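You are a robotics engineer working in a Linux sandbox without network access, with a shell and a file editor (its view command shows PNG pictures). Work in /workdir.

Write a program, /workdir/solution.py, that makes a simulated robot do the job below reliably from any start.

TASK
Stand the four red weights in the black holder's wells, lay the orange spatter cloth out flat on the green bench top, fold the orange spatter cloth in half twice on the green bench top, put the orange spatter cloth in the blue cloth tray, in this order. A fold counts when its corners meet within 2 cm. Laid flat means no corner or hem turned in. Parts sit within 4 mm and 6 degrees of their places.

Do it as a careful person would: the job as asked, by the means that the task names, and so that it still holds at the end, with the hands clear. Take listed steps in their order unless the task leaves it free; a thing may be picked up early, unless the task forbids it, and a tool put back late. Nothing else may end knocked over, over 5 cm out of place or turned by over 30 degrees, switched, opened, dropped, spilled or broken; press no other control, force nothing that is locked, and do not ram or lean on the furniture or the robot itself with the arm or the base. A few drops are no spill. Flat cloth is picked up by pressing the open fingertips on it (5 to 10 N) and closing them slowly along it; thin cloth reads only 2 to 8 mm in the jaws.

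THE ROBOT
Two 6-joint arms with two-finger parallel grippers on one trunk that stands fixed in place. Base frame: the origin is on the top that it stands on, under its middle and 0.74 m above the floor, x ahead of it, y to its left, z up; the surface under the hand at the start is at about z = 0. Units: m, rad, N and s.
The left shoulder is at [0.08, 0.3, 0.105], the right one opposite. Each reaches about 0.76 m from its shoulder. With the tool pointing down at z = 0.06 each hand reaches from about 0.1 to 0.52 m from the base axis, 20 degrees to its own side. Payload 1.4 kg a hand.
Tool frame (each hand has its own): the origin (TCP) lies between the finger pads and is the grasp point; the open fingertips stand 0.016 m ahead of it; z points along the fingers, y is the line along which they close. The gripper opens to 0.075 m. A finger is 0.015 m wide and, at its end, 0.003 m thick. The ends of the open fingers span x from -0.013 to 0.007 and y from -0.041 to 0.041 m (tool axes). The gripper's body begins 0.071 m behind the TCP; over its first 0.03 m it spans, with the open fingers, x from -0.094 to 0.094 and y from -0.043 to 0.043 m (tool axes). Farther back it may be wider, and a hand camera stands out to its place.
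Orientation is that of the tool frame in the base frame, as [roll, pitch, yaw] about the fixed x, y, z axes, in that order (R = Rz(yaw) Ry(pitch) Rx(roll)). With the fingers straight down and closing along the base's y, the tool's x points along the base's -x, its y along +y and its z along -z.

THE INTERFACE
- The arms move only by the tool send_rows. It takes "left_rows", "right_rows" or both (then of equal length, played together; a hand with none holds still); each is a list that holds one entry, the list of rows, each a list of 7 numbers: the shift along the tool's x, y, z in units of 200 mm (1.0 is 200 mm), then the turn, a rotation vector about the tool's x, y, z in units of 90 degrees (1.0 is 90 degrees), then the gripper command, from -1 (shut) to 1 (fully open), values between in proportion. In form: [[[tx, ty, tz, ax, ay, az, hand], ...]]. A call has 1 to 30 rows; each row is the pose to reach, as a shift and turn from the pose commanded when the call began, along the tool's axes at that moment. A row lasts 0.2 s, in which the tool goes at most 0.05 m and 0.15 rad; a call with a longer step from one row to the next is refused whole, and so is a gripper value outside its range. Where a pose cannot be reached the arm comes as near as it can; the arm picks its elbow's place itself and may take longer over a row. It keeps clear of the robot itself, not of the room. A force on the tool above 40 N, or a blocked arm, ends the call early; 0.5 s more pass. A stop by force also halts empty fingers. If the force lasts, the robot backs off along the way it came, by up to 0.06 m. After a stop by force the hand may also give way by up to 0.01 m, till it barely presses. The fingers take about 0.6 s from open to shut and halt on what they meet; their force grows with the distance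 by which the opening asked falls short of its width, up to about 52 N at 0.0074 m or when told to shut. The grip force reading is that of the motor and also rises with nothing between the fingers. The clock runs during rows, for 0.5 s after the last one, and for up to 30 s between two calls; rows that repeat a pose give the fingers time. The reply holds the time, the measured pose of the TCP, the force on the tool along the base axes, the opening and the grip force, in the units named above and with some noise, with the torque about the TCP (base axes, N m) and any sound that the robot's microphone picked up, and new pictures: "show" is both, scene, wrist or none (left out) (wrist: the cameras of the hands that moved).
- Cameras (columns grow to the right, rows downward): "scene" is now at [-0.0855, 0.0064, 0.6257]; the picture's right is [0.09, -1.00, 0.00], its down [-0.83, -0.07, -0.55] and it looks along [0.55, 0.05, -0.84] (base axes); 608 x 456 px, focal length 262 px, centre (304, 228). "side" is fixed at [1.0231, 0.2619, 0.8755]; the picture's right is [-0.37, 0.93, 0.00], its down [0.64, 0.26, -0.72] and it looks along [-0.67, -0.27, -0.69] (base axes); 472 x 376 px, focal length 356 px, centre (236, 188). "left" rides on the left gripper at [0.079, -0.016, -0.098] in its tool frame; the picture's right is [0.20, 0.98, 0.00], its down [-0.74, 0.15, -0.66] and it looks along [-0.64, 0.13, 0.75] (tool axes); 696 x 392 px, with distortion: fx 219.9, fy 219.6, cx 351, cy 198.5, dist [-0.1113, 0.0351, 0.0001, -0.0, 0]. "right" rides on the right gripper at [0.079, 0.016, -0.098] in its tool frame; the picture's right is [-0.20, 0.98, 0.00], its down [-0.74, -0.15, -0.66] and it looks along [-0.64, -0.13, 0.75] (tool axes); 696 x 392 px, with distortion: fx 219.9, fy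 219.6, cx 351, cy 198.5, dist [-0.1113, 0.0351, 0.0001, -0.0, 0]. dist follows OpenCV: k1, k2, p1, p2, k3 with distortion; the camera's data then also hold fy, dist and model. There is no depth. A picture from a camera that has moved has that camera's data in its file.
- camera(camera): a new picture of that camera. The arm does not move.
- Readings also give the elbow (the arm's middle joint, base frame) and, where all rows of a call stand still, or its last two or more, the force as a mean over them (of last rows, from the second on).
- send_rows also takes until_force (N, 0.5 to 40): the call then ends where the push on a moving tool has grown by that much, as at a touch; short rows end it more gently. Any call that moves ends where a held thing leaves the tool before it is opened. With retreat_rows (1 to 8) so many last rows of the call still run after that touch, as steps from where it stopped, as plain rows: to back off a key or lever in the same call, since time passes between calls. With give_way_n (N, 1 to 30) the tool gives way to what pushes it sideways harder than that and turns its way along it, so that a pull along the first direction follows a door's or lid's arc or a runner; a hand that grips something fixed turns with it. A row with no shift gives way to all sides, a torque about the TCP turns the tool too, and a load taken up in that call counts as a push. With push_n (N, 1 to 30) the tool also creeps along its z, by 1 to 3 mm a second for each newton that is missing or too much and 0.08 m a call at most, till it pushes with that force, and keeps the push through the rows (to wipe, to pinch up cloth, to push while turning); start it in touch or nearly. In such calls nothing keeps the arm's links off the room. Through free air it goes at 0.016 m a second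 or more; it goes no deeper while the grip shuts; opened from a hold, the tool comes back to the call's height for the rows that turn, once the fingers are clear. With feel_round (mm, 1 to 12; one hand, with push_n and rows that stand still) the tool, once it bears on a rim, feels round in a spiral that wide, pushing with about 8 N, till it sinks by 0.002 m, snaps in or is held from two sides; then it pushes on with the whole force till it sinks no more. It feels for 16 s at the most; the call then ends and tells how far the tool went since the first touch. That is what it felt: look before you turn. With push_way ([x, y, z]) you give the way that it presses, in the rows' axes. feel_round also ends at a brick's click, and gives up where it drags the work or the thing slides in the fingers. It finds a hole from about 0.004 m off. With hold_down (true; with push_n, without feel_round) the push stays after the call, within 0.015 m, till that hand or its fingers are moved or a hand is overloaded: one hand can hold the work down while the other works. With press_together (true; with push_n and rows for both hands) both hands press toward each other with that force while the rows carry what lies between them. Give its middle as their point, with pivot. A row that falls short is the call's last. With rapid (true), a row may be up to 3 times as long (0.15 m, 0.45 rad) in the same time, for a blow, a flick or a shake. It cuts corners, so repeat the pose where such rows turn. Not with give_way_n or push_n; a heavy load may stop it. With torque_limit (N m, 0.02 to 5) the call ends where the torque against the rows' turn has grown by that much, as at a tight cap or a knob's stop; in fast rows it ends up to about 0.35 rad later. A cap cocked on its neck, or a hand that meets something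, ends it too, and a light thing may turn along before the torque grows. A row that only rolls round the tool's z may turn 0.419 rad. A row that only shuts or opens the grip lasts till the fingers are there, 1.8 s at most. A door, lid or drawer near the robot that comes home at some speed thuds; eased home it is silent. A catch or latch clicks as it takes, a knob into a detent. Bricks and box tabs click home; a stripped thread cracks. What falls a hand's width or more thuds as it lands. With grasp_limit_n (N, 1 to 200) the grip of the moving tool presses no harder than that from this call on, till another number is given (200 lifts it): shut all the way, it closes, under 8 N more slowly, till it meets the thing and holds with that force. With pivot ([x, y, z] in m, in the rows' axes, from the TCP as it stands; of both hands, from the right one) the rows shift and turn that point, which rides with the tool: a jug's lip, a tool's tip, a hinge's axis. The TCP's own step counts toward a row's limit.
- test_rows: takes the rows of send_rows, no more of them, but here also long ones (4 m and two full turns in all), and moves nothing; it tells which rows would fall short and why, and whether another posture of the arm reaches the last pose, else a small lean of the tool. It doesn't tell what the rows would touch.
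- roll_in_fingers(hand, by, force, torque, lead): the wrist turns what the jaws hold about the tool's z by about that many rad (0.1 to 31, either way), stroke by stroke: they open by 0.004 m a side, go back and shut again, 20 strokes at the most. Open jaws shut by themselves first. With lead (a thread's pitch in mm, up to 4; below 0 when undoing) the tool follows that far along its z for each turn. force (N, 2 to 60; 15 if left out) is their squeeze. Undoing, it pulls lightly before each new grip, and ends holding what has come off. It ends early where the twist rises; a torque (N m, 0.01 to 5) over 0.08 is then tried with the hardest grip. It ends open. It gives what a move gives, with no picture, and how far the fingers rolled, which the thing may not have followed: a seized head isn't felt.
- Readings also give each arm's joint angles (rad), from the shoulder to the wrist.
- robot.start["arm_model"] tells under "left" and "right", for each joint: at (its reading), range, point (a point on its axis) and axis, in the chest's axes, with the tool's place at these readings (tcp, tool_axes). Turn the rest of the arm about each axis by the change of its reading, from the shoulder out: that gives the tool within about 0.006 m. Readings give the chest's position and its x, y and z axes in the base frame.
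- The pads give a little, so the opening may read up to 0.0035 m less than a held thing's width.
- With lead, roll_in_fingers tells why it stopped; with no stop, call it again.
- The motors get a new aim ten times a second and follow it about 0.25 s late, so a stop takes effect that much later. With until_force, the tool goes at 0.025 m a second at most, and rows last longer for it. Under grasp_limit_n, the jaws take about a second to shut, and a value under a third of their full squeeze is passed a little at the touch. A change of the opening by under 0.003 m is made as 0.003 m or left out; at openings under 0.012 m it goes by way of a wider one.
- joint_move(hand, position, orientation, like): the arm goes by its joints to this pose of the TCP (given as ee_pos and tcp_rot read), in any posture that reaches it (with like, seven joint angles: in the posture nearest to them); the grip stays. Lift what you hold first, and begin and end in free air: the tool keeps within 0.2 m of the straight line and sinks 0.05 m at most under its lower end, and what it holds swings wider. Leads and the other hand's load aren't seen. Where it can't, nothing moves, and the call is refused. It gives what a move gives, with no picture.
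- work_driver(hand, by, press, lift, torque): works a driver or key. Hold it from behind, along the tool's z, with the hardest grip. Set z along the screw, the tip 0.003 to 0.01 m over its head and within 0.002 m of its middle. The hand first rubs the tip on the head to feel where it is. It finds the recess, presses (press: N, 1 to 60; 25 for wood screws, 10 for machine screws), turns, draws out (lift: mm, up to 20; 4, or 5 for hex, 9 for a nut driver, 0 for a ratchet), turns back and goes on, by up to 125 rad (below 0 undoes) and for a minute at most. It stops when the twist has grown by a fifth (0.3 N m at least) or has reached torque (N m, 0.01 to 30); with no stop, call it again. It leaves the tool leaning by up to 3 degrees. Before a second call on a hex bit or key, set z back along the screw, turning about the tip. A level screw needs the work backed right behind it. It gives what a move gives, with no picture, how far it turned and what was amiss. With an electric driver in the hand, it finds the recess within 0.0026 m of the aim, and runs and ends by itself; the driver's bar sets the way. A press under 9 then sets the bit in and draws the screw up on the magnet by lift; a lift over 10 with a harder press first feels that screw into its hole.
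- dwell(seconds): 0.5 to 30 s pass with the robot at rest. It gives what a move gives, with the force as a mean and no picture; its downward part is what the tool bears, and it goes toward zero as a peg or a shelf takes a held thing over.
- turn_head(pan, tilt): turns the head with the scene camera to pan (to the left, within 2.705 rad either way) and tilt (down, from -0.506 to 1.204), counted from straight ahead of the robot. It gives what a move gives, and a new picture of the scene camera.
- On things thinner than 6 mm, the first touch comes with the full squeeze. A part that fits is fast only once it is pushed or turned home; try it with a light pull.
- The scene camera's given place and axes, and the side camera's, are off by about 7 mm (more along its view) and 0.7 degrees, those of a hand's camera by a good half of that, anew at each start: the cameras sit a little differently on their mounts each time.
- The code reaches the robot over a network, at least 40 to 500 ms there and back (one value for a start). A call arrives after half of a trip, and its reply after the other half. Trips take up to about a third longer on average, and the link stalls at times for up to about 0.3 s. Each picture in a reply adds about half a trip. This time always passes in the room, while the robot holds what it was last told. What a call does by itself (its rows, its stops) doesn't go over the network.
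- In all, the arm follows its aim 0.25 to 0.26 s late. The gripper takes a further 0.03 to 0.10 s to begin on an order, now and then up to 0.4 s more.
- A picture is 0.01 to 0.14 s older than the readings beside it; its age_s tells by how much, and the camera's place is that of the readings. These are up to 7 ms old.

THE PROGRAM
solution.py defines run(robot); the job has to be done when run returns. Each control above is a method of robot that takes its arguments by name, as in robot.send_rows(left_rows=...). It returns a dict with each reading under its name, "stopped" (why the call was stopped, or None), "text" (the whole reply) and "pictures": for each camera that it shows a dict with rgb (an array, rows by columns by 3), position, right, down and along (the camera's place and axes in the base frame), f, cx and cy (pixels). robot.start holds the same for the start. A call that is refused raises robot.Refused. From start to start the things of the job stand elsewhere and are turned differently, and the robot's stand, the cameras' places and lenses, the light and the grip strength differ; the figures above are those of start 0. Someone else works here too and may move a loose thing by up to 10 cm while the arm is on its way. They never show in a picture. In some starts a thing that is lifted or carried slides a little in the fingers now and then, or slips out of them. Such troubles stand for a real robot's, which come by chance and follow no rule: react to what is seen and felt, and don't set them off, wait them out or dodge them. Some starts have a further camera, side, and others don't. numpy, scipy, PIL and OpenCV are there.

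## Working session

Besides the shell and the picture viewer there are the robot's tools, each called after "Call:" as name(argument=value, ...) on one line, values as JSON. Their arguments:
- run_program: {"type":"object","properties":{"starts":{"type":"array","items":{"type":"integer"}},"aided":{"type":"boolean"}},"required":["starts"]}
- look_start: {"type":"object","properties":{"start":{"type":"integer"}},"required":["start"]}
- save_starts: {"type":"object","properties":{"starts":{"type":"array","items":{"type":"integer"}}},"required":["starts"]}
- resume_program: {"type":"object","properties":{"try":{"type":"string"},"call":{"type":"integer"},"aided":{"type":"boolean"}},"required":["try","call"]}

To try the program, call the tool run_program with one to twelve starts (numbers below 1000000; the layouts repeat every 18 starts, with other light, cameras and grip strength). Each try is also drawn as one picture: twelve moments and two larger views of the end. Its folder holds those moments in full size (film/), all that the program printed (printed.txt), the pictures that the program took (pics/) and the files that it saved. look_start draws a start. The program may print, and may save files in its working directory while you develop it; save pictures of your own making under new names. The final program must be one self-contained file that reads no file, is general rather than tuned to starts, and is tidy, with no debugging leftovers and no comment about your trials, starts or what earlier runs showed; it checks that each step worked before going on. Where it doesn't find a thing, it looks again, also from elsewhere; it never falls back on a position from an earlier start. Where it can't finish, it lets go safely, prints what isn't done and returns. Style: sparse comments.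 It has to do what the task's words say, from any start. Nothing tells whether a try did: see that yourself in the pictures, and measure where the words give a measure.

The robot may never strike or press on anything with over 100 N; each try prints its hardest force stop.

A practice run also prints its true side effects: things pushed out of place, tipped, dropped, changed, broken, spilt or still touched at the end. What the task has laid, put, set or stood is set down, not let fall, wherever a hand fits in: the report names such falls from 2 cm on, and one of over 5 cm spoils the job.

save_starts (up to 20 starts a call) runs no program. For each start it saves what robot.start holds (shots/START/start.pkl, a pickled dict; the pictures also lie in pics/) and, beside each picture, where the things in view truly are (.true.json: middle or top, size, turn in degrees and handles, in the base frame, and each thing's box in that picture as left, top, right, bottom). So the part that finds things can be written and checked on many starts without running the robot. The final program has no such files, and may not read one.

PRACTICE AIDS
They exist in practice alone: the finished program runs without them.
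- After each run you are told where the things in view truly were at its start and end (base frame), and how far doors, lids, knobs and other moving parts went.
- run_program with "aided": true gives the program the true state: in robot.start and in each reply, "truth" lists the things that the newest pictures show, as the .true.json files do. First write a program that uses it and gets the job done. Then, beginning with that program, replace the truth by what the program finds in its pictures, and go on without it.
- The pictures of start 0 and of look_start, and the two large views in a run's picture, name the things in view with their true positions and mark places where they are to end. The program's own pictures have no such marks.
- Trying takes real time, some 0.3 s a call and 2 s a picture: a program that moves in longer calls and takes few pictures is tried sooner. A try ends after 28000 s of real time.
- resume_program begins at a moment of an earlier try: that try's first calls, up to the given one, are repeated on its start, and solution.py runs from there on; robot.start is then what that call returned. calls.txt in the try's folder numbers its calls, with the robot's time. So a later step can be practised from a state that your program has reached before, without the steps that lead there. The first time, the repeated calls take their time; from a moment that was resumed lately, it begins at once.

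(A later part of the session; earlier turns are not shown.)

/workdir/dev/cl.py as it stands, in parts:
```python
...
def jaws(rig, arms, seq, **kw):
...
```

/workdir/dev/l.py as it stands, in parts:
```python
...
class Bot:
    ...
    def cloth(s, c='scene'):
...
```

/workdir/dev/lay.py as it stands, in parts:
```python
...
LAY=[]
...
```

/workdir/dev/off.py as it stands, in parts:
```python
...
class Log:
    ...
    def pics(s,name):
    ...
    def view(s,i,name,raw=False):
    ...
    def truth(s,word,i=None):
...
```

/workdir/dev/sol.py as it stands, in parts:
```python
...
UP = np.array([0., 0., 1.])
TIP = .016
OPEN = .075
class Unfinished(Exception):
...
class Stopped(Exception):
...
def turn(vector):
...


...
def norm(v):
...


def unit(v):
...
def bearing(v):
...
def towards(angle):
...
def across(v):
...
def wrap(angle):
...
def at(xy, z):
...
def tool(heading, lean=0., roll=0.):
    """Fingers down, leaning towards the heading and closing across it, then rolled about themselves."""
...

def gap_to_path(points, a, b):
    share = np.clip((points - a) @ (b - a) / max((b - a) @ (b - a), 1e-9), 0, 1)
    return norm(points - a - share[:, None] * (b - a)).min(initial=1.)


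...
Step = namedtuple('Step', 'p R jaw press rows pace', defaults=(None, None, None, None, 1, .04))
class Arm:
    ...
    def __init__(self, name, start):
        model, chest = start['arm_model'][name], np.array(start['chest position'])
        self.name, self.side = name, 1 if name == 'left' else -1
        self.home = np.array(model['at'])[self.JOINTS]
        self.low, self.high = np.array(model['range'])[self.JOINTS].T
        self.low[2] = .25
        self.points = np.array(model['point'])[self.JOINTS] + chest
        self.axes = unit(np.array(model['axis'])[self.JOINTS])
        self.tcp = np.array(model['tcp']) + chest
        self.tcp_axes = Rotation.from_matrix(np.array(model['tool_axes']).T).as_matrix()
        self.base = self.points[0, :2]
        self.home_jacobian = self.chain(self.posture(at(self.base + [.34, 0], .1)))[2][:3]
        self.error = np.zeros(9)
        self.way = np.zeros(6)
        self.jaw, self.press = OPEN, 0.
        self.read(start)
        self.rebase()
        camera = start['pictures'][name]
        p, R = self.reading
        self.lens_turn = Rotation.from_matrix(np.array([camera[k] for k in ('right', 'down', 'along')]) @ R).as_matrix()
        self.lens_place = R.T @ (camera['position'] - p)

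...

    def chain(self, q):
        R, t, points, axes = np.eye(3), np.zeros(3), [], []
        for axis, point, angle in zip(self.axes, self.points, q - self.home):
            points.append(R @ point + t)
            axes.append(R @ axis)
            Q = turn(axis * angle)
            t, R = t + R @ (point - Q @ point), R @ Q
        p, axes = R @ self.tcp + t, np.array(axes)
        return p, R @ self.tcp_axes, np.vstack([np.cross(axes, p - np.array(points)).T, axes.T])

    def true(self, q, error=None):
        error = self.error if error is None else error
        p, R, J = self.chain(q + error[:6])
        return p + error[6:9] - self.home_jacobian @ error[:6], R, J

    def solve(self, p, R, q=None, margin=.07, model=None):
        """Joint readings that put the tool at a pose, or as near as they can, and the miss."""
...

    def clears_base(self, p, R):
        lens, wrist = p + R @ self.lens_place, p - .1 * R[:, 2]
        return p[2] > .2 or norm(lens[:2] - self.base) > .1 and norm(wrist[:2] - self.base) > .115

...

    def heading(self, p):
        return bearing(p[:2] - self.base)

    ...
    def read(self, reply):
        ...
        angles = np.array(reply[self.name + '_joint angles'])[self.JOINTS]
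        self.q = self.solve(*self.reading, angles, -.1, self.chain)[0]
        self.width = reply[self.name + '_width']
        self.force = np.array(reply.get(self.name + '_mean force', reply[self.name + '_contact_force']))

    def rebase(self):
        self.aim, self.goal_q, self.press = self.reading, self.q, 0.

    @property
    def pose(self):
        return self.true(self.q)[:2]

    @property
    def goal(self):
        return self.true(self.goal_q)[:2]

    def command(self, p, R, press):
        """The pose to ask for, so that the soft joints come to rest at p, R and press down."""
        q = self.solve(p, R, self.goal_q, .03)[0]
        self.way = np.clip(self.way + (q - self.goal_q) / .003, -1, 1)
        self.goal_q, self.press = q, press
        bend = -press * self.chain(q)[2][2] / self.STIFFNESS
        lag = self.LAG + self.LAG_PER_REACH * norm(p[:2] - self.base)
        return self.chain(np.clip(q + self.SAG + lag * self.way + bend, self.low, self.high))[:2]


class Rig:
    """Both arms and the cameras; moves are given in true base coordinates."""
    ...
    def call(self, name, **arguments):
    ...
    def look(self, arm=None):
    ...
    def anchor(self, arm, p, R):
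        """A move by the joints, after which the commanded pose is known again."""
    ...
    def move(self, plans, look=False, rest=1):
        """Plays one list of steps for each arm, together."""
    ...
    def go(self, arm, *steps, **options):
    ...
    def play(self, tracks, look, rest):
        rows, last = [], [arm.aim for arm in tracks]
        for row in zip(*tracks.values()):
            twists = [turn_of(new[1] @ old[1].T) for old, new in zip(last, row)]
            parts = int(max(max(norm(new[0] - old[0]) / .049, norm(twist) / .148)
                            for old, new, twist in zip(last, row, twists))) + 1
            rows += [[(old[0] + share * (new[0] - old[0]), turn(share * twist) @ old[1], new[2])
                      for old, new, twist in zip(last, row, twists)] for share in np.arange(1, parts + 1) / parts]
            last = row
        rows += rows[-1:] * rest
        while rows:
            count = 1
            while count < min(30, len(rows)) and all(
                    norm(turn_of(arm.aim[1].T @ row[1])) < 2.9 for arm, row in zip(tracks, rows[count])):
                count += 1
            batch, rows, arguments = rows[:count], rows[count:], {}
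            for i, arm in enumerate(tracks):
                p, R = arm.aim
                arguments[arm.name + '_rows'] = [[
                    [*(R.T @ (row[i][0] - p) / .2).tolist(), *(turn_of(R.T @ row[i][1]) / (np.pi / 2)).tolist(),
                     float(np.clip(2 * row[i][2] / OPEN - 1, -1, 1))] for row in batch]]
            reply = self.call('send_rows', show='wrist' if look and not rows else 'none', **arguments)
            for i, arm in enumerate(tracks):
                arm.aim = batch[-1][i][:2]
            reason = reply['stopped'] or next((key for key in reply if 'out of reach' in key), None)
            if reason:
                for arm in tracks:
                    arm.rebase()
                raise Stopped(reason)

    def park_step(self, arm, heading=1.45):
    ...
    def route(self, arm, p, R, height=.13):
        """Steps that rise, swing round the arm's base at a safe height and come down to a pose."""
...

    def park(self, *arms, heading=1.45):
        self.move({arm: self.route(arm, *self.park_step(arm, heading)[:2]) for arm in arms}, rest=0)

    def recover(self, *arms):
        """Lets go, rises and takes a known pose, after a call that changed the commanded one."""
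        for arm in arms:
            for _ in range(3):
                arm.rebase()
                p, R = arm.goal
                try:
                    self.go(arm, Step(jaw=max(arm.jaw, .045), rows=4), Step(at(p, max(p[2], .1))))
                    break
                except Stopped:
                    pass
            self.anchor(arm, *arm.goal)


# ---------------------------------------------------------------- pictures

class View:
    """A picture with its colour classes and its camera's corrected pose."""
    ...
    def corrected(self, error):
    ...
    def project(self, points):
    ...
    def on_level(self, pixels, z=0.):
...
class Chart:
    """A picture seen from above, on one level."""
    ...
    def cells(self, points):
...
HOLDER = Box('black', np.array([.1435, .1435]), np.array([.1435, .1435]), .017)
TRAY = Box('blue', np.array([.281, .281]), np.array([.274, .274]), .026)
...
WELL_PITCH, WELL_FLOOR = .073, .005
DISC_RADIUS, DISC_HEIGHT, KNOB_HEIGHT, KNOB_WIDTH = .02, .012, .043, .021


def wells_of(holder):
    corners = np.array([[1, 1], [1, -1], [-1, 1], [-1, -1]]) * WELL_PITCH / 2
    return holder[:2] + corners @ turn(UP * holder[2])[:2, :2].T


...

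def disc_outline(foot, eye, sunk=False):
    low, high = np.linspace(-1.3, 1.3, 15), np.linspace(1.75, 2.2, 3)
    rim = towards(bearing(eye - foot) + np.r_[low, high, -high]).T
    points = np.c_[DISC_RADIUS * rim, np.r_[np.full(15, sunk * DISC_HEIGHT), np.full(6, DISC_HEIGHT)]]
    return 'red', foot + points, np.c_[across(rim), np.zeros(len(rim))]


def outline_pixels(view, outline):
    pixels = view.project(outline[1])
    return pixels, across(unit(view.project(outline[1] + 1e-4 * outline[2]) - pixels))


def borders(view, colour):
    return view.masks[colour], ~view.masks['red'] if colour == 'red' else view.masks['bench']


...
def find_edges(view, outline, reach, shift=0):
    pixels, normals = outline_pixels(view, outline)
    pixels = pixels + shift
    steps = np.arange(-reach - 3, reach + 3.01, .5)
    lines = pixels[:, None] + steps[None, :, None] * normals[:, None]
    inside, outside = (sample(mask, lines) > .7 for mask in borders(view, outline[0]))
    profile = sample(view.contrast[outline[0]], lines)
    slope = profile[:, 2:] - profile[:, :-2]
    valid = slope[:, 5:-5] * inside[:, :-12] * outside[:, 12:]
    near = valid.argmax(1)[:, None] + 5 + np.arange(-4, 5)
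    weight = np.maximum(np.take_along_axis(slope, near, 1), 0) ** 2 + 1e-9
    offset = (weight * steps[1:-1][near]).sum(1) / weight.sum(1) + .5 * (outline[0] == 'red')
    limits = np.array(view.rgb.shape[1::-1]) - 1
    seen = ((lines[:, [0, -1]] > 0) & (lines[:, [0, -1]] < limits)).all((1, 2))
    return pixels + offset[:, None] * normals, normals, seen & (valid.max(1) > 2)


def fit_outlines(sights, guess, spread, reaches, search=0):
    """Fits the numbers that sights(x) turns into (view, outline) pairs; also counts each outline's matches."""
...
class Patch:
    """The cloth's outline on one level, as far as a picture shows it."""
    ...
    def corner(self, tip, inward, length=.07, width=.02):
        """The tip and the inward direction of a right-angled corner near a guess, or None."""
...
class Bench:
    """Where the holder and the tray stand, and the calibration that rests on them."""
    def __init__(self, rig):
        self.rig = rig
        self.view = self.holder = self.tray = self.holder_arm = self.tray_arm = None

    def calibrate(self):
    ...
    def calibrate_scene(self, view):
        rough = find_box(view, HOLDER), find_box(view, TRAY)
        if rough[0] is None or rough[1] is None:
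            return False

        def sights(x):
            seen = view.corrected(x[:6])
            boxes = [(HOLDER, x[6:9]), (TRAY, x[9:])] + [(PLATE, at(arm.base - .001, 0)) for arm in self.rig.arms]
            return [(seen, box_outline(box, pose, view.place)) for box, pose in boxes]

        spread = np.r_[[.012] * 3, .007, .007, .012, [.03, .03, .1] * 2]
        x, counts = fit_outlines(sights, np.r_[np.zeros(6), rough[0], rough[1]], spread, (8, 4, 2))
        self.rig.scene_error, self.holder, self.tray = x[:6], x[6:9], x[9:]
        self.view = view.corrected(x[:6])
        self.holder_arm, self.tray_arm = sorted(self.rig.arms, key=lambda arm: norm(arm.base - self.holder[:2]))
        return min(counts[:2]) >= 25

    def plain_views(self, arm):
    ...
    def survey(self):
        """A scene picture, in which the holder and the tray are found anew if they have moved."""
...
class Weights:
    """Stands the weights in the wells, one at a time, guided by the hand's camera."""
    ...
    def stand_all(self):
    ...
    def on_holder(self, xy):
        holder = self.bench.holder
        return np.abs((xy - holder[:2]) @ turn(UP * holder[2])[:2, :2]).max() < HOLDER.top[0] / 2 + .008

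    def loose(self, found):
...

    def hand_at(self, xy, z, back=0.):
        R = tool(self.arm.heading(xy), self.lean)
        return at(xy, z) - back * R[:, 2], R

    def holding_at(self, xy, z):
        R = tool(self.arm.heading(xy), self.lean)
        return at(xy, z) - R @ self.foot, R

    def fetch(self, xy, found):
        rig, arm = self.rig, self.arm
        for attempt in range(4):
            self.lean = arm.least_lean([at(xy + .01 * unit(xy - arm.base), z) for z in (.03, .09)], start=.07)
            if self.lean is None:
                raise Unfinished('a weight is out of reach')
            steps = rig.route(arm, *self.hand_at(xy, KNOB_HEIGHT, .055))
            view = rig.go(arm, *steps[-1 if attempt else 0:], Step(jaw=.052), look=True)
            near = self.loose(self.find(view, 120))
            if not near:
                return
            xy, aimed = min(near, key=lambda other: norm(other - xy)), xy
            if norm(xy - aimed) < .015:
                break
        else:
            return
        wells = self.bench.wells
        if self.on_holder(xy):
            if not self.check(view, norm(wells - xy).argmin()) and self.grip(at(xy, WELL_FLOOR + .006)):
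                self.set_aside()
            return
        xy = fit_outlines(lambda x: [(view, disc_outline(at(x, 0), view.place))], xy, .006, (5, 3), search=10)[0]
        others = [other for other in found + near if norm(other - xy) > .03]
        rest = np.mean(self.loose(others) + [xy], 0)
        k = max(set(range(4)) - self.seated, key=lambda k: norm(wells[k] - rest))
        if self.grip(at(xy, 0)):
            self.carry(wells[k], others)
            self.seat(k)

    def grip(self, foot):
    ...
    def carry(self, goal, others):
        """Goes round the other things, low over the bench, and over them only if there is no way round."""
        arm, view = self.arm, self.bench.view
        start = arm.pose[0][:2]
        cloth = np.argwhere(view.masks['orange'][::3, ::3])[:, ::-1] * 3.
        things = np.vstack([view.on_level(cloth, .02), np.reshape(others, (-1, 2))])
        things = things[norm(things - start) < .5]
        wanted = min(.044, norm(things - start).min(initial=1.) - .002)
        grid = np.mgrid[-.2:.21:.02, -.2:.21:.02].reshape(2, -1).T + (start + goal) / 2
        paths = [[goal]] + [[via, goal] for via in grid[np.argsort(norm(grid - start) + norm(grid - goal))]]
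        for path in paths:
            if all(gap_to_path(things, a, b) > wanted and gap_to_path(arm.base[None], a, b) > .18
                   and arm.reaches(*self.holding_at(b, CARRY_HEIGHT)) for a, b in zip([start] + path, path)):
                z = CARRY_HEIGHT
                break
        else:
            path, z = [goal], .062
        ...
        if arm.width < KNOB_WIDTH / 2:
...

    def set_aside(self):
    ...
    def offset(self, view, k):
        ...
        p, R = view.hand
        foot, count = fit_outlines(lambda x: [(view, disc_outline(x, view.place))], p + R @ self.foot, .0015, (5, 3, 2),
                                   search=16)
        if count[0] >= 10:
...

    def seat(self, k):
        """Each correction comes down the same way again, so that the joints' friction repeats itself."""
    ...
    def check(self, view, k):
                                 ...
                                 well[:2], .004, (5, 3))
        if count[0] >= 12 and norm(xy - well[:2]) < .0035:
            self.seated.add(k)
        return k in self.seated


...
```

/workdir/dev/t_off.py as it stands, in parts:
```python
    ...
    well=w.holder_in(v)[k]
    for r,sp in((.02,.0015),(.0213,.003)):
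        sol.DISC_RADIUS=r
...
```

```bash
cd /workdir; python3 - <<'E'
import re
p='src/2_vision.py'; s=open(p).read()
old=s[s.index('def disc_outline'):s.index('def outline_pixels')]
new='''def disc_outline(foot, eye, sunk=False):
    """The near side of a weight's disc; bright red bleeds outward in a picture, its shaded foot does not."""
    low, high = np.linspace(-1.3, 1.3, 15), np.linspace(1.75, 2.2, 3)
    angles = np.r_[low, high, -high]
    rim = towards(bearing(eye - foot) + angles).T
    radii = DISC_RADIUS + .0013 - (0. if sunk else .002) * np.maximum(np.cos(angles), 0) ** 2
    points = np.c_[radii[:, None] * rim, np.r_[np.full(15, sunk * DISC_HEIGHT), np.full(6, DISC_HEIGHT)]]
    return 'red', foot + points, np.c_[across(rim), np.zeros(len(rim))]


'''
open(p,'w').write(s.replace(old,new))
E
cat src/*.py > dev/sol.py; cd dev; sed -i 's/((.02,.0015),(.0213,.003))/((.02,.003),)/' t_off.py; python3 t_off.py | paste - -; python3 t_disc.py 010_start6 010_start0 010_start11 009_start9
```

```text
010_start6	   (0.02, 12, array([-2.7, -0.8,  2.8, 16. ]), array([0.8, 0.6, 1. , 0.9]))
010_start0	   (0.02, 13, array([-0.8,  0.8,  0.9, 16. ]), array([1. , 0.4, 1.1, 0.9]))
010_start16	   (0.02, 18, array([-0.5,  0.2,  0.9, 17.5]), array([0.8, 0.4, 1.2, 1. ]))
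009_start9	   (0.02, 12, array([-2. ,  0.8,  2.4, 17.5]), array([1.8, 0.4, 2.3, 1.5]))
009_start12	   (0.02, 17, array([-0.7,  0.4,  1.1, 18. ]), array([1. , 0.5, 0.8, 1.3]))
008_start7	   (0.02, 10, array([-0.6,  0.2,  0.9, 18. ]), array([1.2, 0.3, 1.7, 0.5]))
008_start13	   (0.02, 10, array([-1.6,  0.2,  1.9, 17.5]), array([0.4, 0.3, 0.8, 0.7]))
008_start3	   (0.02, 9, array([-2.1,  0.7,  3.2, 16. ]), array([0.4, 0.6, 1.3, 1.2]))
010_start6 [-0.9 -2.3 -0.1  2.5  0.3 -1.5] [-0.0029  0.0017  0.0049] [ 0.3093 -0.1105 -0.0003]
12 r 0.42 lean 3 2d [ 5. -0.] [16] 3d [ 0. -3.  8.] [20]
13 r 0.47 lean 12 2d [ 6. -2.] [15] 3d [ 2. -3.  9.] [17]
24 r 0.39 lean 4 2d [-0. -2.] [16] 3d [-2. -1.  5.] [14]
34 r 0.47 lean 16 2d [ 6. -3.] [12] 3d [ 1. -4.  9.] [13]
50 r 0.52 lean 28 2d [13. -1.] [13] 3d [ 4. -4. 10.] [18]
010_start0 [-0.6 -0.8  1.2 -0.  -1.7  0.9] [ 0.0017 -0.0029  0.0046] [ 0.309  -0.361   0.0025]
12 r 0.38 lean 5 2d [ 1. -4.] [17] 3d [-1. -4.  4.] [17]
23 r 0.41 lean 5 2d [ 1. -5.] [18] 3d [-1. -4.  4.] [17]
33 r 0.49 lean 16 2d [ 4. -6.] [17] 3d [ 0. -4.  6.] [20]
45 r 0.49 lean 15 2d [ 7. -8.] [16] 3d [ 2. -7.  7.] [18]
010_start11 [-1.1 -1.1  0.7  4.1  0.7 -0.4] [ 0.0013 -0.0071  0.0038] [ 0.2595 -0.3614  0.0024]
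12 r 0.22 lean 4 2d [ 3. -6.] [17] 3d [ 2. -6.  2.] [17]
22 r 0.36 lean 5 2d [ 1. -5.] [16] 3d [-0. -2.  6.] [18]
23 r 0.35 lean 4 2d [ 0. -5.] [16] 3d [-1. -3.  5.] [16]
24 r 0.35 lean 4 2d [ 4. -9.] [16] 3d [ 3. -9.  0.] [12]
152 r 0.16 lean 4 2d [2. 1.] [8] 3d [-2.  2.  8.] [10]
159 r 0.16 lean 4 2d [0. 0.] [9] 3d [-2.  1.  6.] [12]
009_start9 [-1.1 -0.9  0.9  0.1 -1.6 -0.9] [ 0.0014 -0.0032  0.0042] None
12 r 0.36 lean 5 2d [ 5. -7.] [15] 3d [ 8. -7. -5.] [15]
23 r 0.37 lean 5 2d [ 5. -5.] [17] 3d [ 7. -6. -5.] [17]
34 r 0.39 lean 5 2d [ 4. -6.] [14] 3d [ 3. -6.  4.] [16]
43 r 0.46 lean 12 2d [ 7. -8.] [13] 3d [ 4. -7.  4.] [14]
```

```bash
cd /workdir; python3 - <<'E'
p='src/2_vision.py'; s=open(p).read()
old=s[s.index('def disc_outline'):s.index('def outline_pixels')]
new='''def disc_outline(foot, eye, sunk=False):
    low, high = np.linspace(-1.3, 1.3, 15), np.linspace(1.75, 2.2, 3)
    rim = towards(bearing(eye - foot) + np.r_[low, high, -high]).T
    points = np.c_[DISC_RADIUS * rim, np.r_[np.full(15, sunk * DISC_HEIGHT), np.full(6, DISC_HEIGHT)]]
    return 'red', foot + points, np.c_[across(rim), np.zeros(len(rim))]


def cloth_outline(corners, z):
    hems = np.roll(corners, -1, 0) - corners
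    points = (corners[:, None] + np.linspace(.05, .95, 30)[:, None] * hems[:, None]).reshape(-1, 2)
    return 'orange', np.c_[points, np.full(120, z)], np.c_[np.repeat(unit(hems), 30, 0), np.zeros(120)]


'''
s=s.replace(old,new).replace("+ .5 * (outline[0] == 'red')","- BLEED.get(outline[0], 0.)")
s=s.replace("~view.masks['red'] if colour == 'red' else view.masks['bench']","~view.masks[colour] if colour in BLEED else view.masks['bench']")
s=s.replace("KNOB_WIDTH = .02, .012, .043, .021\n","KNOB_WIDTH = .02, .012, .043, .021\nCLOTH_SIDE = .41\nBLEED = {'red': 1., 'orange': 0.}  # pixels by which bright colours spread beyond their edges\n")
open(p,'w').write(s)
E
cat src/*.py > dev/sol.py; cd dev; python3 t_off.py | paste - -; python3 t_disc.py 010_start6  009_start9; cat > t_sheet.py <<'E'
from off import *
for d in ('023_start16','029_start16','016_start16','019_start16'):
  L=Log('../runs/'+d)
  for i in L.pics('scene'):
    if L.log[i].get('tag') not in('flat','fold1','strip','fold2'): continue
    v=L.view(i,'scene'); C=np.array(L.truth('spatter',i)[0]['own_corners']); P=Patch(v)
    box=cv2.boxPoints(cv2.minAreaRect(P.rim.astype(np.float32))); m=box.mean(0); box=box[np.argsort([wrap(bearing(b-m)-.1) for b in box])]
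    x,n=fit_outlines(lambda x:[(v,cloth_outline(x.reshape(4,2),.002))],box.ravel(),.01,(5,3,2)); Q=x.reshape(4,2)
    print(d,L.log[i]['tag'],n,'sides',np.round(norm(Q-np.roll(Q,-1,0))*1000),'true',np.round(norm(C-np.roll(C,-1,0))*1000),'err',[np.round((Q[norm(Q-c[:2]).argmin()]-c[:2])*1000).tolist() for c in C],'area %.4f'%P.area, 'tip gaps',[round(norm(P.rim-q).min()*1000) for q in Q])
E
python3 t_sheet.py
```

```text
010_start6	   (0.02, 12, array([-2.2, -0.5,  0.3, 20. ]), array([0.7, 0.5, 0.5, 1.2]))
010_start0	   (0.02, 13, array([-1.4,  1.3, -0.1, 20. ]), array([0.8, 0.4, 0.8, 0.9]))
010_start16	   (0.02, 18, array([-1.5,  0.6,  0.1, 19. ]), array([0.5, 0.3, 0.6, 0.5]))
009_start9	   (0.02, 12, array([-2.8,  1. ,  1.3, 18.5]), array([1. , 0.4, 1.2, 1.2]))
009_start12	   (0.02, 17, array([-1.7,  0.5,  1. , 19. ]), array([1. , 0.4, 0.8, 0.6]))
008_start7	   (0.02, 10, array([-1.9,  0.3,  0.7, 19. ]), array([0.8, 0.3, 1. , 0.5]))
008_start13	   (0.02, 10, array([-1.7,  0.4,  0.1, 19. ]), array([0.3, 0.4, 0.5, 0.8]))
008_start3	   (0.02, 9, array([-1.9,  0.5, -0.1, 19. ]), array([0.5, 0.6, 0.8, 0.5]))
010_start6 [-0.9 -2.3 -0.1  2.5  0.3 -1.5] [-0.0029  0.0017  0.0049] [ 0.3093 -0.1105 -0.0003]
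12 r 0.42 lean 3 2d [7. 1.] [19] 3d [ 4. -1.  4.] [20]
13 r 0.47 lean 12 2d [ 8. -1.] [15] 3d [ 5. -2.  6.] [17]
24 r 0.39 lean 4 2d [ 2. -2.] [17] 3d [ 2. -2. -1.] [16]
34 r 0.47 lean 16 2d [ 9. -3.] [13] 3d [ 8. -4.  2.] [14]
50 r 0.52 lean 28 2d [15. -1.] [12] 3d [ 8. -3.  8.] [17]
009_start9 [-1.1 -0.9  0.9  0.1 -1.6 -0.9] [ 0.0014 -0.0032  0.0042] None
12 r 0.36 lean 5 2d [ 4. -6.] [14] 3d [ 5. -6. -3.] [14]
23 r 0.37 lean 5 2d [ 5. -6.] [7] 3d [ 11.  -9. -11.] [16]
34 r 0.39 lean 5 2d [ 6. -6.] [15] 3d [ 6. -6.  0.] [14]
43 r 0.46 lean 12 2d [ 9. -8.] [14] 3d [ 7. -8.  3.] [13]
023_start16 flat [119] sides [410. 410. 413. 410.] true [413. 410. 416. 409.] err [[-5.0, -2.0], [-2.0, -1.0], [-3.0, -1.0], [-6.0, -1.0]] area 0.1662 tip gaps [4, 11, 8, 10]
023_start16 fold1 [118] sides [194. 416. 213. 416.] true [  5. 410.   1. 415.] err [[1.0, -2.0], [4.0, -6.0], [2.0, 0.0], [2.0, -1.0]] area 0.0829 tip gaps [6, 10, 7, 8]
029_start16 strip [119] sides [194. 416. 213. 416.] true [  5. 410.   1. 415.] err [[1.0, -2.0], [4.0, -6.0], [2.0, 0.0], [2.0, -1.0]] area 0.0827 tip gaps [6, 10, 7, 7]
029_start16 fold2 [110] sides [204. 213. 206. 203.] true [ 6. 12.  8. 12.] err [[-1.0, -7.0], [-3.0, -12.0], [1.0, -1.0], [9.0, -1.0]] area 0.0412 tip gaps [3, 5, 10, 6]
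016_start16 flat [119] sides [410. 410. 413. 410.] true [413. 410. 416. 409.] err [[-6.0, -2.0], [-2.0, -2.0], [-3.0, -1.0], [-6.0, -1.0]] area 0.1662 tip gaps [6, 8, 8, 10]
016_start16 fold1 [102] sides [210. 414. 202. 424.] true [ 90. 405.  68. 406.] err [[-3.0, -2.0], [87.0, -6.0], [82.0, 2.0], [14.0, 5.0]] area 0.0818 tip gaps [20, 5, 37, 17]
019_start16 flat [119] sides [410. 410. 413. 410.] true [413. 410. 416. 409.] err [[-5.0, -2.0], [-2.0, -1.0], [-3.0, -1.0], [-6.0, -1.0]] area 0.1662 tip gaps [4, 11, 8, 10]
019_start16 fold1 [114] sides [215. 414. 201. 414.] true [ 29. 417.  15. 413.] err [[-1.0, -2.0], [28.0, 1.0], [16.0, -3.0], [1.0, -2.0]] area 0.0818 tip gaps [17, 10, 9, 2]
```

```bash
cd /workdir; cp -r src src_old; python3 - <<'E'
def sub(p, old, new, count=1):
    s=open(p).read(); assert old in s, (p, old); open(p,'w').write(s.replace(old,new,count))
def between(p, a, b, new):
    s=open(p).read(); i=s.index(a); j=s.index(b,i) if b else len(s); open(p,'w').write(s[:i]+new+s[j:])
c='src/1_core.py'
sub(c,'''def gap_to_path(''','''def square(centre, yaw, size):
    """Corners of a rectangle, anticlockwise from the near right one."""
    return centre[:2] + np.array([[-1, -1], [1, -1], [1, 1], [-1, 1]]) * np.divide(size, 2) @ turn(UP * yaw)[:2, :2].T


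def outside(pose, size, points):
    """How far points lie outside a square."""
    return np.abs((points - pose[:2]) @ turn(UP * pose[2])[:2, :2]).max(-1) - size / 2


def gap_to_path(''')
between(c,'    def chain(self, q):','    def true(self','''    def links(self, q):
        R, t, points, axes = np.eye(3), np.zeros(3), [], []
        for axis, point, angle in zip(self.axes, self.points, q - self.home):
            points.append(R @ point + t)
            axes.append(R @ axis)
            Q = turn(axis * angle)
            t, R = t + R @ (point - Q @ point), R @ Q
        return np.array(points), np.array(axes), R @ self.tcp + t, R @ self.tcp_axes

    def chain(self, q):
        points, axes, p, R = self.links(q)
        return p, R, np.vstack([np.cross(axes, p - points).T, axes.T])

''')
between(c,'    def clears_base','    def heading(self','''    def has_room(self, p, R):
        """Whether the wrist and the camera keep off the head's pole, the arm's base and the things on the bench."""
        lens, wrist = p + R @ self.lens_place, p - .1 * R[:, 2]
        if min(norm(lens[:2]), norm((p - .185 * R[:, 2])[:2])) < .085:
            return False
        if any(lens[2] < height + .03 and outside(pose, size, lens[:2]) < .02 for pose, size, height in self.obstacles):
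            return False
        return p[2] > .2 or norm(lens[:2] - self.base) > .1 and norm(wrist[:2] - self.base) > .115

    def reaches(self, p, R):
        return self.has_room(p, R) and self.solve(p, R)[1] < 5e-4

''')
sub(c,"        self.jaw, self.press = OPEN, 0.\n","        self.jaw, self.press = OPEN, 0.\n        self.obstacles = []\n")
sub(c,'''            reason = reply['stopped'] or next((key for key in reply if 'out of reach' in key), None)
            if reason:
                for arm in tracks:
                    arm.rebase()
                raise Stopped(reason)
''','''            self.check(reply, tracks)

    @staticmethod
    def check(reply, arms):
        reason = reply['stopped'] or next((key for key in reply if 'out of reach' in key), None)
        if reason:
            for arm in arms:
                arm.rebase()
            raise Stopped(reason)

    def grip(self, arms, jaws, force):
        """Works the fingers alone; a new force makes shut fingers squeeze afresh."""
        rows = [[[0.] * 6 + [2 * jaw / OPEN - 1] for jaw in jaws]]
        for arm in arms:
            arm.jaw = jaws[-1]
        self.check(self.call('send_rows', show='none', grasp_limit_n=force, **{arm.name + '_rows': rows for arm in arms}), arms)

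    def other(self, arm):
        return self.right if arm is self.left else self.left
''')
between(c,'    def park(self','XXXX' and None,'''    def park(self, *arms, heading=1.45):
        try:
            self.move({arm: self.route(arm, *self.park_step(arm, heading)[:2]) for arm in arms}, rest=0)
        except Stopped:
            for arm in arms:
                self.recover(arm)
                self.anchor(arm, *self.park_step(arm, heading)[:2])

    def recover(self, arm, let_go=True):
        """Rises and takes a known pose, after a call that changed the commanded one."""
        for _ in range(3):
            arm.rebase()
            p = arm.goal[0]
            try:
                self.go(arm, Step(jaw=max(arm.jaw, .045) if let_go else None, rows=4), Step(at(p, max(p[2], .1))))
                break
            except Stopped:
                pass
        self.anchor(arm, *arm.goal)
''')
sub('src/2_vision.py',"'red': 1.,","'red': .8,")
sub('src/2_vision.py','''    corners = np.array([[1, 1], [1, -1], [-1, 1], [-1, -1]]) * WELL_PITCH / 2
    return holder[:2] + corners @ turn(UP * holder[2])[:2, :2].T''','''    return square(holder, holder[2], WELL_PITCH)''')

b='src/3_setup.py'
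sub(b,"self.view = self.holder = self.tray = self.holder_arm = self.tray_arm = None","self.view = self.holder = self.tray = self.edge = self.holder_arm = self.tray_arm = None")
sub(b,"        return min(counts[:2]) >= 25\n","""        self.edge = self.far_edge(self.view)
        return min(counts[:2]) >= 25

    @staticmethod
    def far_edge(view):
        chart = Chart(view, 0., .002, (.3, -.25), (.85, .25))
        green = cv2.morphologyEx((chart['green'] > .5).astype(np.uint8), cv2.MORPH_OPEN, np.ones((7, 7)))
        return chart.low[0] + chart.cell * np.percentile((green * np.arange(green.shape[1])).max(1), 60)
""")
sub(b,'''    @property
    def wells(self):
        return wells_of(self.holder)''','''    @property
    def wells(self):
        return wells_of(self.holder)

    @property
    def obstacles(self):
        return [(self.holder, HOLDER.top[0], .052), (self.tray, TRAY.top[0], TRAY.height)]

    def room(self, points):
        return min(outside(pose, size, points).min() for pose, size, _ in self.obstacles)

    def lane(self, margin):
        """The range of y between the holder and the tray, less a margin on each side as far as there is room."""
        spans = sorted(square(pose, pose[2], size)[:, 1].tolist() for pose, size, _ in self.obstacles)
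        low, high = max(spans[0]), min(spans[1])
        return min(low + margin, (low + high) / 2), max(high - margin, (low + high) / 2)''')
E
cat > src/2_vision_cloth.py <<'E'


class Patch:
    """The cloth's silhouette on one level, as far as a picture shows it."""

    def __init__(self, view, centre=(.35, 0.), half=(.45, .8), z=.002):
        self.chart = chart = Chart(view, z, .002, np.subtract(centre, half), np.add(centre, half))
        count, labels, stats, _ = cv2.connectedComponentsWithStats((chart['orange'] > .5).astype(np.uint8))
        areas = stats[:, cv2.CC_STAT_AREA] * (np.arange(count) > 0)
        self.mask = (areas >= max(.15 * areas.max(), 40))[labels].astype(np.uint8)
        self.points = chart.points(np.argwhere(self.mask)[:, ::-1])
        self.area = len(self.points) * chart.cell ** 2
        contours = cv2.findContours(self.mask, cv2.RETR_EXTERNAL, cv2.CHAIN_APPROX_NONE)[0]
        self.cells = np.vstack([np.zeros((0, 1, 2), int), *contours])[:, 0]
        self.rim = chart.points(self.cells)

    def inward(self, point, radius=.045):
        return unit(self.points[norm(self.points - point) < radius].mean(0) - point)

    def tips(self):
        """The points that stick out, each with the share of cloth round it: a quarter at a right angle."""
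        x, y = self.cells.T
        fills = []
        for size in (21, 41):
            disc = cv2.getStructuringElement(cv2.MORPH_ELLIPSE, (size, size)).astype(np.float32)
            fills.append(cv2.filter2D(self.mask.astype(np.float32), -1, disc / disc.sum())[y, x])
        fill, tips = np.mean(fills, 0), []
        for k in np.argsort(fill):
            if fill[k] < .42 and fill[k] <= fill[norm(self.rim - self.rim[k]) < .025].min() and all(
                    norm(self.rim[k] - tip) > .025 for tip, _ in tips):
                tips.append((self.rim[k], fill[k]))
        return tips


class Sheet:
    """The cloth as a quadrilateral; its depth runs along its yaw, its width across."""

    def __init__(self, view, patch):
        centre, size, angle = cv2.minAreaRect(patch.rim.astype(np.float32))
        quarters = round(angle / 90)
        box = square(np.array(centre), np.radians(angle - 90 * quarters), size[::-1] if quarters % 2 else size)
        self.corners = corners = fit_outlines(lambda x: [(view, cloth_outline(x.reshape(4, 2), .002))], box.ravel(), .01,
                                              (5, 3, 2))[0].reshape(4, 2)
        hems = np.roll(corners, -1, 0) - corners
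        self.depths, self.widths = norm(hems[::2]), norm(hems[1::2])
        self.centre, self.yaw = corners.mean(0), bearing(hems[0] - hems[2] - across(hems[1] - hems[3]))
        outline = (corners[:, None] + np.linspace(0, 1, 100)[:, None] * hems[:, None]).reshape(-1, 2)
        gaps = norm(outline[:, None] - patch.rim)
        self.flaw = max(gaps.min(0).max(), gaps.min(1).max())

    def measures(self, depth, width, flaw):
        return (self.flaw < flaw and depth[0] < self.depths.min() and self.depths.max() < depth[1]
                and width[0] < self.widths.min() and self.widths.max() < width[1])

    def seen_by(self, view, size, doubt):
        """The corners in the terms of a hand's readings, from that hand's picture."""
        def corners(x):
            return square(self.centre, self.yaw, size + x[6:])

        x, counts = fit_outlines(lambda x: [(view.corrected(x[:6]), cloth_outline(corners(x), .002))], np.zeros(8),
                                 np.r_[[.015] * 3, [.012] * 3, doubt], (20, 10, 4, 2))
        seen, tip = view.corrected(x[:6]), view.hand[0] + TIP * view.hand[1][:, 2]
        drift = (seen.place + view.axes @ (tip - view.place) @ seen.axes - tip)[:2]
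        if counts[0] < 35 or norm(drift) > .025:
            raise Stopped('the cloth is not where it was')
        return corners(x) - drift
E
cat > src/5_hands.py <<'E'


# ---------------------------------------------------------------- handling cloth

class Hands:
    """Pinching, carrying and letting go of cloth. A grip's facing is 1 if the cloth lies ahead of the hand, else -1."""

    def __init__(self, rig):
        self.rig = rig
        self.facing, self.roll, self.lean = {}, {}, {}

    @staticmethod
    def holds(arm):
        return arm.jaw == 0 and arm.width > .0006

    @staticmethod
    def toe(R):
        """The lowest point of the fingers' ends, from the TCP."""
        return R @ [.001 - .006 * np.clip(R[2, 0] / .08, -1, 1), 0., TIP]

    def touching(self, point, R, height=0.):
        return at(point, height) - self.toe(R)

    def can_touch(self, arm, point, R):
        return all(arm.reaches(self.touching(point, R, height), R) for height in (0., .04))

    def stance(self, arm, point, inward, slack=.6):
        """Cost, axes and facing of a hand with both fingertips on the bench, closing across the inward direction."""
        options = []
        for facing, off in itertools.product((1, -1), np.arange(-slack, slack + .01, .15)):
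            heading = bearing(inward * facing) + off
            outward = np.cos(heading - arm.heading(point))
            if outward > -.4:
                options += [(abs(off) + .6 * abs(lean) + .1 * (1 - outward), heading, lean * np.sign(outward), facing)
                            for lean in np.arange(-.4, .75, .1)]
        for cost, heading, lean, facing in sorted(options):
            if self.can_touch(arm, point, tool(heading, lean)):
                return cost, tool(heading, lean), facing
        return np.inf, None, 0

    def upright(self, arm, point, heading):
        """The least leaning axes with which the fingertips touch a point."""
        for lean in sorted(np.arange(-.6, .75, .1), key=abs):
            if self.can_touch(arm, point, tool(heading, lean)):
                return tool(heading, lean)
        raise Stopped('out of reach')

    @staticmethod
    def nearest_axes(arm, p, roll):
        """The tool's axes at p with the least lean and about this roll."""
        leans = np.arange(-.6, 1.9, .07)
        leans = leans[np.argsort(np.abs(leans - max(0., 3 * p[2] - .35) - .01))]
        for wanted in (roll, np.copysign(1.1, roll)):
            for lean in leans:
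                R = tool(arm.heading(p), lean, wanted)
                if arm.reaches(p, R):
                    return R
        return tool(arm.heading(p), np.clip(3 * p[2] + .5, 0, 1.4), np.clip(roll, -1.4, 1.4))

    def hover(self, grips, height=.05):
        """Brings the open hands over their grips, each a point and the tool's axes; gives their pictures."""
        self.rig.move({arm: self.rig.route(arm, self.touching(point, R, height), R)[:-1]
                       + [Step(self.touching(point, R, height), R, OPEN)] for arm, (point, R) in grips.items()}, look=True)
        return self.rig.views

    def press_on(self, grips, jaw, press, tries):
        """Sets the fingertips down, and again where the joints' friction has left them off their aim."""
        aims, waiting = dict(grips), list(grips)
        for attempt in range(tries):
            self.rig.move({arm: [Step(self.touching(*aims[arm], .014), aims[arm][1], jaw, 0.),
                                 Step(self.touching(*aims[arm]), pace=.007), Step(press=press, rows=2)] for arm in waiting})
            for arm in list(waiting):
                p, R = arm.pose
                miss = grips[arm][0] - (p + self.toe(R))[:2]
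                if abs(miss @ R[:2, 1]) < .0045 / tries and norm(miss) < .012 / tries or attempt == tries - 1:
                    waiting.remove(arm)
                else:
                    aims[arm] = aims[arm][0] + miss, aims[arm][1]
            if not waiting:
                break
        return aims

    def pinch(self, grips, jaw=.042, press=8., tries=1, least=.0006):
        """Gathers a ridge of cloth between the pressed fingertips; too thin a ridge is smoothed out again."""
        rig = self.rig
        aims = self.press_on(grips, jaw, press, tries)
        for force in (40., 45.):
            try:
                rig.grip(grips, [0., 0.], force)
            except Stopped:
                rig.move({arm: [Step(self.touching(*aim), aim[1], 0., press), Step(rows=3)] for arm, aim in aims.items()})
        if min(arm.width for arm in grips) < least:
            rig.grip(grips, [jaw / 2, jaw], 200.)
        rig.move({arm: [Step(press=0.), Step(self.touching(*aim, .025), pace=.012)] for arm, aim in aims.items()}, rest=0)
        for arm, (point, R) in grips.items():
            self.roll[arm] = wrap(bearing(-R[:, 0]) - arm.heading(point))
        self.confirm(grips)

    def confirm(self, arms):
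        if not all(self.holds(arm) for arm in arms):
            raise Stopped('the cloth is not in the fingers')

    def carry(self, goals, pace=.035, rest=0):
        """goals: for each arm a place, and the bearing in which the cloth leaves its fingers there, or None."""
        starts = {arm: (arm.goal[0], self.roll[arm]) for arm in goals}
        shares = np.linspace(0, 1, 2 + int(max(norm(goals[arm][0] - starts[arm][0]) for arm in goals) / .07))[1:]
        plans = {}
        for arm, (goal, body) in goals.items():
            start, roll = starts[arm]
            if body is not None:
                self.roll[arm] = np.clip(wrap(body + (self.facing[arm] < 0) * np.pi - arm.heading(goal)), -1.6, 1.6)
            path = [(start + share * (goal - start), roll + share * (self.roll[arm] - roll)) for share in shares]
            plans[arm] = [Step(p, self.nearest_axes(arm, p, roll), press=0., pace=pace) for p, roll in path]
        self.rig.move(plans, rest=rest)
        self.confirm(goals)

    def carry_both(self, x, y, z, span, behind=0., **options):
        self.carry({arm: (np.array([x, y + arm.side * span / 2, z]), -arm.side * (np.pi / 2 + behind))
                    for arm in self.rig.arms}, **options)

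    def stretch(self, x, y, z):
        """Draws the hands apart until the cloth holds them back; gives their distance."""
        left, right = self.rig.arms
        span = np.clip(norm(left.pose[0] - right.pose[0]) - .03, .2, .48)
        self.carry_both(x, y, z, span)
        while span < .58:
            span += .03
            self.carry_both(x, y, z, span, pace=.012, rest=1)
            if span - norm(left.pose[0] - right.pose[0]) > .017:
                break
        return norm(left.pose[0] - right.pose[0])

    def abreast(self, centre, yaw, span, tilt, pace=.03):
        """Steps for two hands that hold a fold across the yaw, with their fingers tilted towards it."""
        steps, line = {}, -across(towards(yaw))
        changes = sorted(itertools.product(np.arange(-.8, .85, .1), np.arange(-.5, .55, .1)),
                         key=lambda change: abs(change[0]) + 1.5 * abs(change[1]))
        for arm in self.rig.arms:
            p, facing = np.array(centre) - at(arm.side * span / 2 * line, 0), self.facing[arm]
            options = [turn(at(line, 0) * (tilt + more)) @ tool(bearing(line * arm.side * facing), (self.lean[arm] + lean) * facing)
                       for more, lean in changes]
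            steps[arm] = Step(p, next((R for R in options if arm.reaches(p, R)), options[0]), press=0., pace=pace)
        return steps

    def together(self, *steps, rest=0):
        self.rig.move({arm: [step[arm] for step in steps] for arm in self.rig.arms}, rest=rest)
        self.confirm(self.rig.arms)

    def let_go(self, *arms):
        self.rig.move({arm: [Step(jaw=.055, rows=4), Step(arm.goal[0] + .06 * UP - .02 * arm.goal[1][:, 2])] for arm in arms},
                      rest=0)

    def slide(self, strokes):
        """strokes: for each arm, the two points between which its shut fingers drag the cloth along the bench."""
        plans = {}
        for arm, points in strokes.items():
            start, end = ((point, self.upright(arm, point, 0.)) for point in points)
            plans[arm] = self.rig.route(arm, self.touching(*start, .04), start[1]) + [
                Step(jaw=0.), Step(self.touching(*start), pace=.01), Step(press=5., rows=2),
                Step(self.touching(*end), end[1], pace=.012), Step(rows=2), Step(press=0.),
                Step(self.touching(*end, .04), pace=.02), Step(jaw=.02)]
        self.rig.move(plans, rest=0)
E
cat > src/6_cloth.py <<'E'


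# ---------------------------------------------------------------- the cloth

HALF = CLOTH_SIDE / 2
WHOLE_RANGE, FOLDED_RANGE = (CLOTH_SIDE - .016, CLOTH_SIDE + .018), (HALF - .035, HALF + .02)


class Cloth:
    """Spreads, folds and stows the cloth; a picture after each step decides what comes next."""

    def __init__(self, rig, bench):
        self.rig, self.bench, self.hands = rig, bench, Hands(rig)
        self.folds = 0
        self.hem_tries = self.shifts = 0
        self.missed = []

    def put_away(self):
        for _ in range(24):
            self.rig.park(*self.rig.arms)
            view, patch = self.find()
            sheet = Sheet(view, patch)
            if self.folds == 2 and self.is_stowed(patch, sheet):
                return
            try:
                self.advance(patch, sheet)
            except Stopped:
                self.set_down()
        raise Unfinished('the cloth does not lie folded twice in the tray')

    def find(self):
        for heading in (None, 1., 1.9):
            if heading:
                self.rig.park(*self.rig.arms, heading=heading)
            view = self.bench.survey()
            for arm in self.rig.arms:
                arm.obstacles = self.bench.obstacles
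            patch = Patch(view)
            if patch.area > .004:
                return view, patch
        raise Unfinished('the cloth is not to be seen on the bench')

    def is_stowed(self, patch, sheet):
        return outside(self.bench.tray, TRAY.foot[0], patch.rim).max() < .004 and max(*sheet.depths, *sheet.widths) < HALF + .03

    def advance(self, patch, sheet):
        if sheet.measures(WHOLE_RANGE, WHOLE_RANGE, .016):
            self.folds = self.hem_tries = 0
            if not self.shift(sheet, self.place, 0., .02):
                self.fold_once(sheet)
        elif self.folds and sheet.measures(FOLDED_RANGE, WHOLE_RANGE, .018):
            self.folds = 1
            stance = self.straddle(sheet.centre, sheet.yaw)
            if stance[0] > .13 or not self.shift(sheet, *self.strip_place(), .005):
                self.fold_again(sheet, *stance[1:])
        elif self.folds == 2 and sheet.measures(FOLDED_RANGE, FOLDED_RANGE, .022):
            self.stow(sheet)
        else:
            self.folds = 0
            self.spread(patch)

    def set_down(self):
        """After a mishap, lays what is still held back on the bench."""
        rig, hands = self.rig, self.hands
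        held = [arm for arm in rig.arms if hands.holds(arm)]
        aloft = any(arm.pose[0][2] > .07 or arm.pose[0][0] > self.bench.edge for arm in held)
        keeper = max(held, key=lambda arm: -abs(arm.base[1] - self.place[1])) if aloft else None
        for arm in rig.arms:
            if arm is not keeper:
                rig.recover(arm)
                rig.park(arm)
        if keeper:
            rig.recover(keeper, let_go=False)
            hands.roll[keeper] = np.clip(-keeper.q[5] * keeper.axes[5] @ keeper.tcp_axes[:, 2], -1.6, 1.6)
            try:
                hands.carry({keeper: (at(self.place + [.08, 0], .42), None)})
                hands.carry({keeper: (np.array([.24, self.place[1] + .04 * keeper.side, .035]), None)}, pace=.025)
                hands.let_go(keeper)
            except Stopped:
                rig.recover(keeper)

    @property
    def place(self):
        """Where the middle of the flat cloth belongs."""
        return np.array([self.bench.edge - HALF - .025, np.clip(0., *self.bench.lane(HALF + .035))])

    def shift(self, sheet, centre, yaw, tolerance):
        """Slides the cloth to a place by its leading hem, unless it is there or will not come nearer."""
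        size = sheet.depths.mean(), sheet.widths.mean()
        off = norm(square(sheet.centre, sheet.yaw, size) - square(centre, yaw, size)).max()
        tight = self.bench.room(square(sheet.centre, sheet.yaw, size)) < 0 or sheet.corners[:, 0].max() > self.bench.edge - .004
        if off < tolerance * (1 if tight else 2) or self.shifts >= 2:
            self.shifts = 0
            return False
        self.shifts += 1
        self.slide(sheet.centre, sheet.yaw, size[0], centre, yaw)
        return True

    def slide(self, centre, yaw, depth, goal, goal_yaw):
        ahead = (depth / 2 - .05) * (1 if goal[0] > centre[0] + .01 else -1)
        self.hands.slide({arm: [middle + ahead * towards(angle) + arm.side * .11 * across(towards(angle))
                                for middle, angle in ((centre, yaw), (goal, goal_yaw))] for arm in self.rig.arms})

    # -------- spreading

    def spread(self, patch):
        """Two neighbouring corners come by way of two opposite ones: the lowest point of a hanging cloth is a corner."""
        hands, (x, y) = self.hands, self.place
        hem = self.hem_corners(patch) if self.hem_tries < 2 else None
        self.hem_tries = self.hem_tries + 1 if hem else 0
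        if hem:
            self.take(hem)
        else:
            arm = self.take_tip(patch)
            for _ in range(3):
                self.take_far_end(arm)
                span = hands.stretch(x, y, .34)
                if span > 1.16 * CLOTH_SIDE:
                    break
                hands.let_go(arm)
                self.rig.park(arm)
                arm = self.rig.other(arm)
            else:
                raise Stopped('opposite corners were not found')
            self.take_apex(span - .01)
        span = hands.stretch(x - .02, y, .42)
        if not .78 * CLOTH_SIDE < span < 1.04 * CLOTH_SIDE:
            raise Stopped('these are not neighbouring corners')
        self.lay_out(span - .005)

    def tip_cost(self, arm, tip, inward):
        point = tip + .025 * inward
        fingers = point + np.outer([-.03, 0, .03], across(inward))
        walls = min(outside(self.bench.holder, HOLDER.top[0], fingers).min(),
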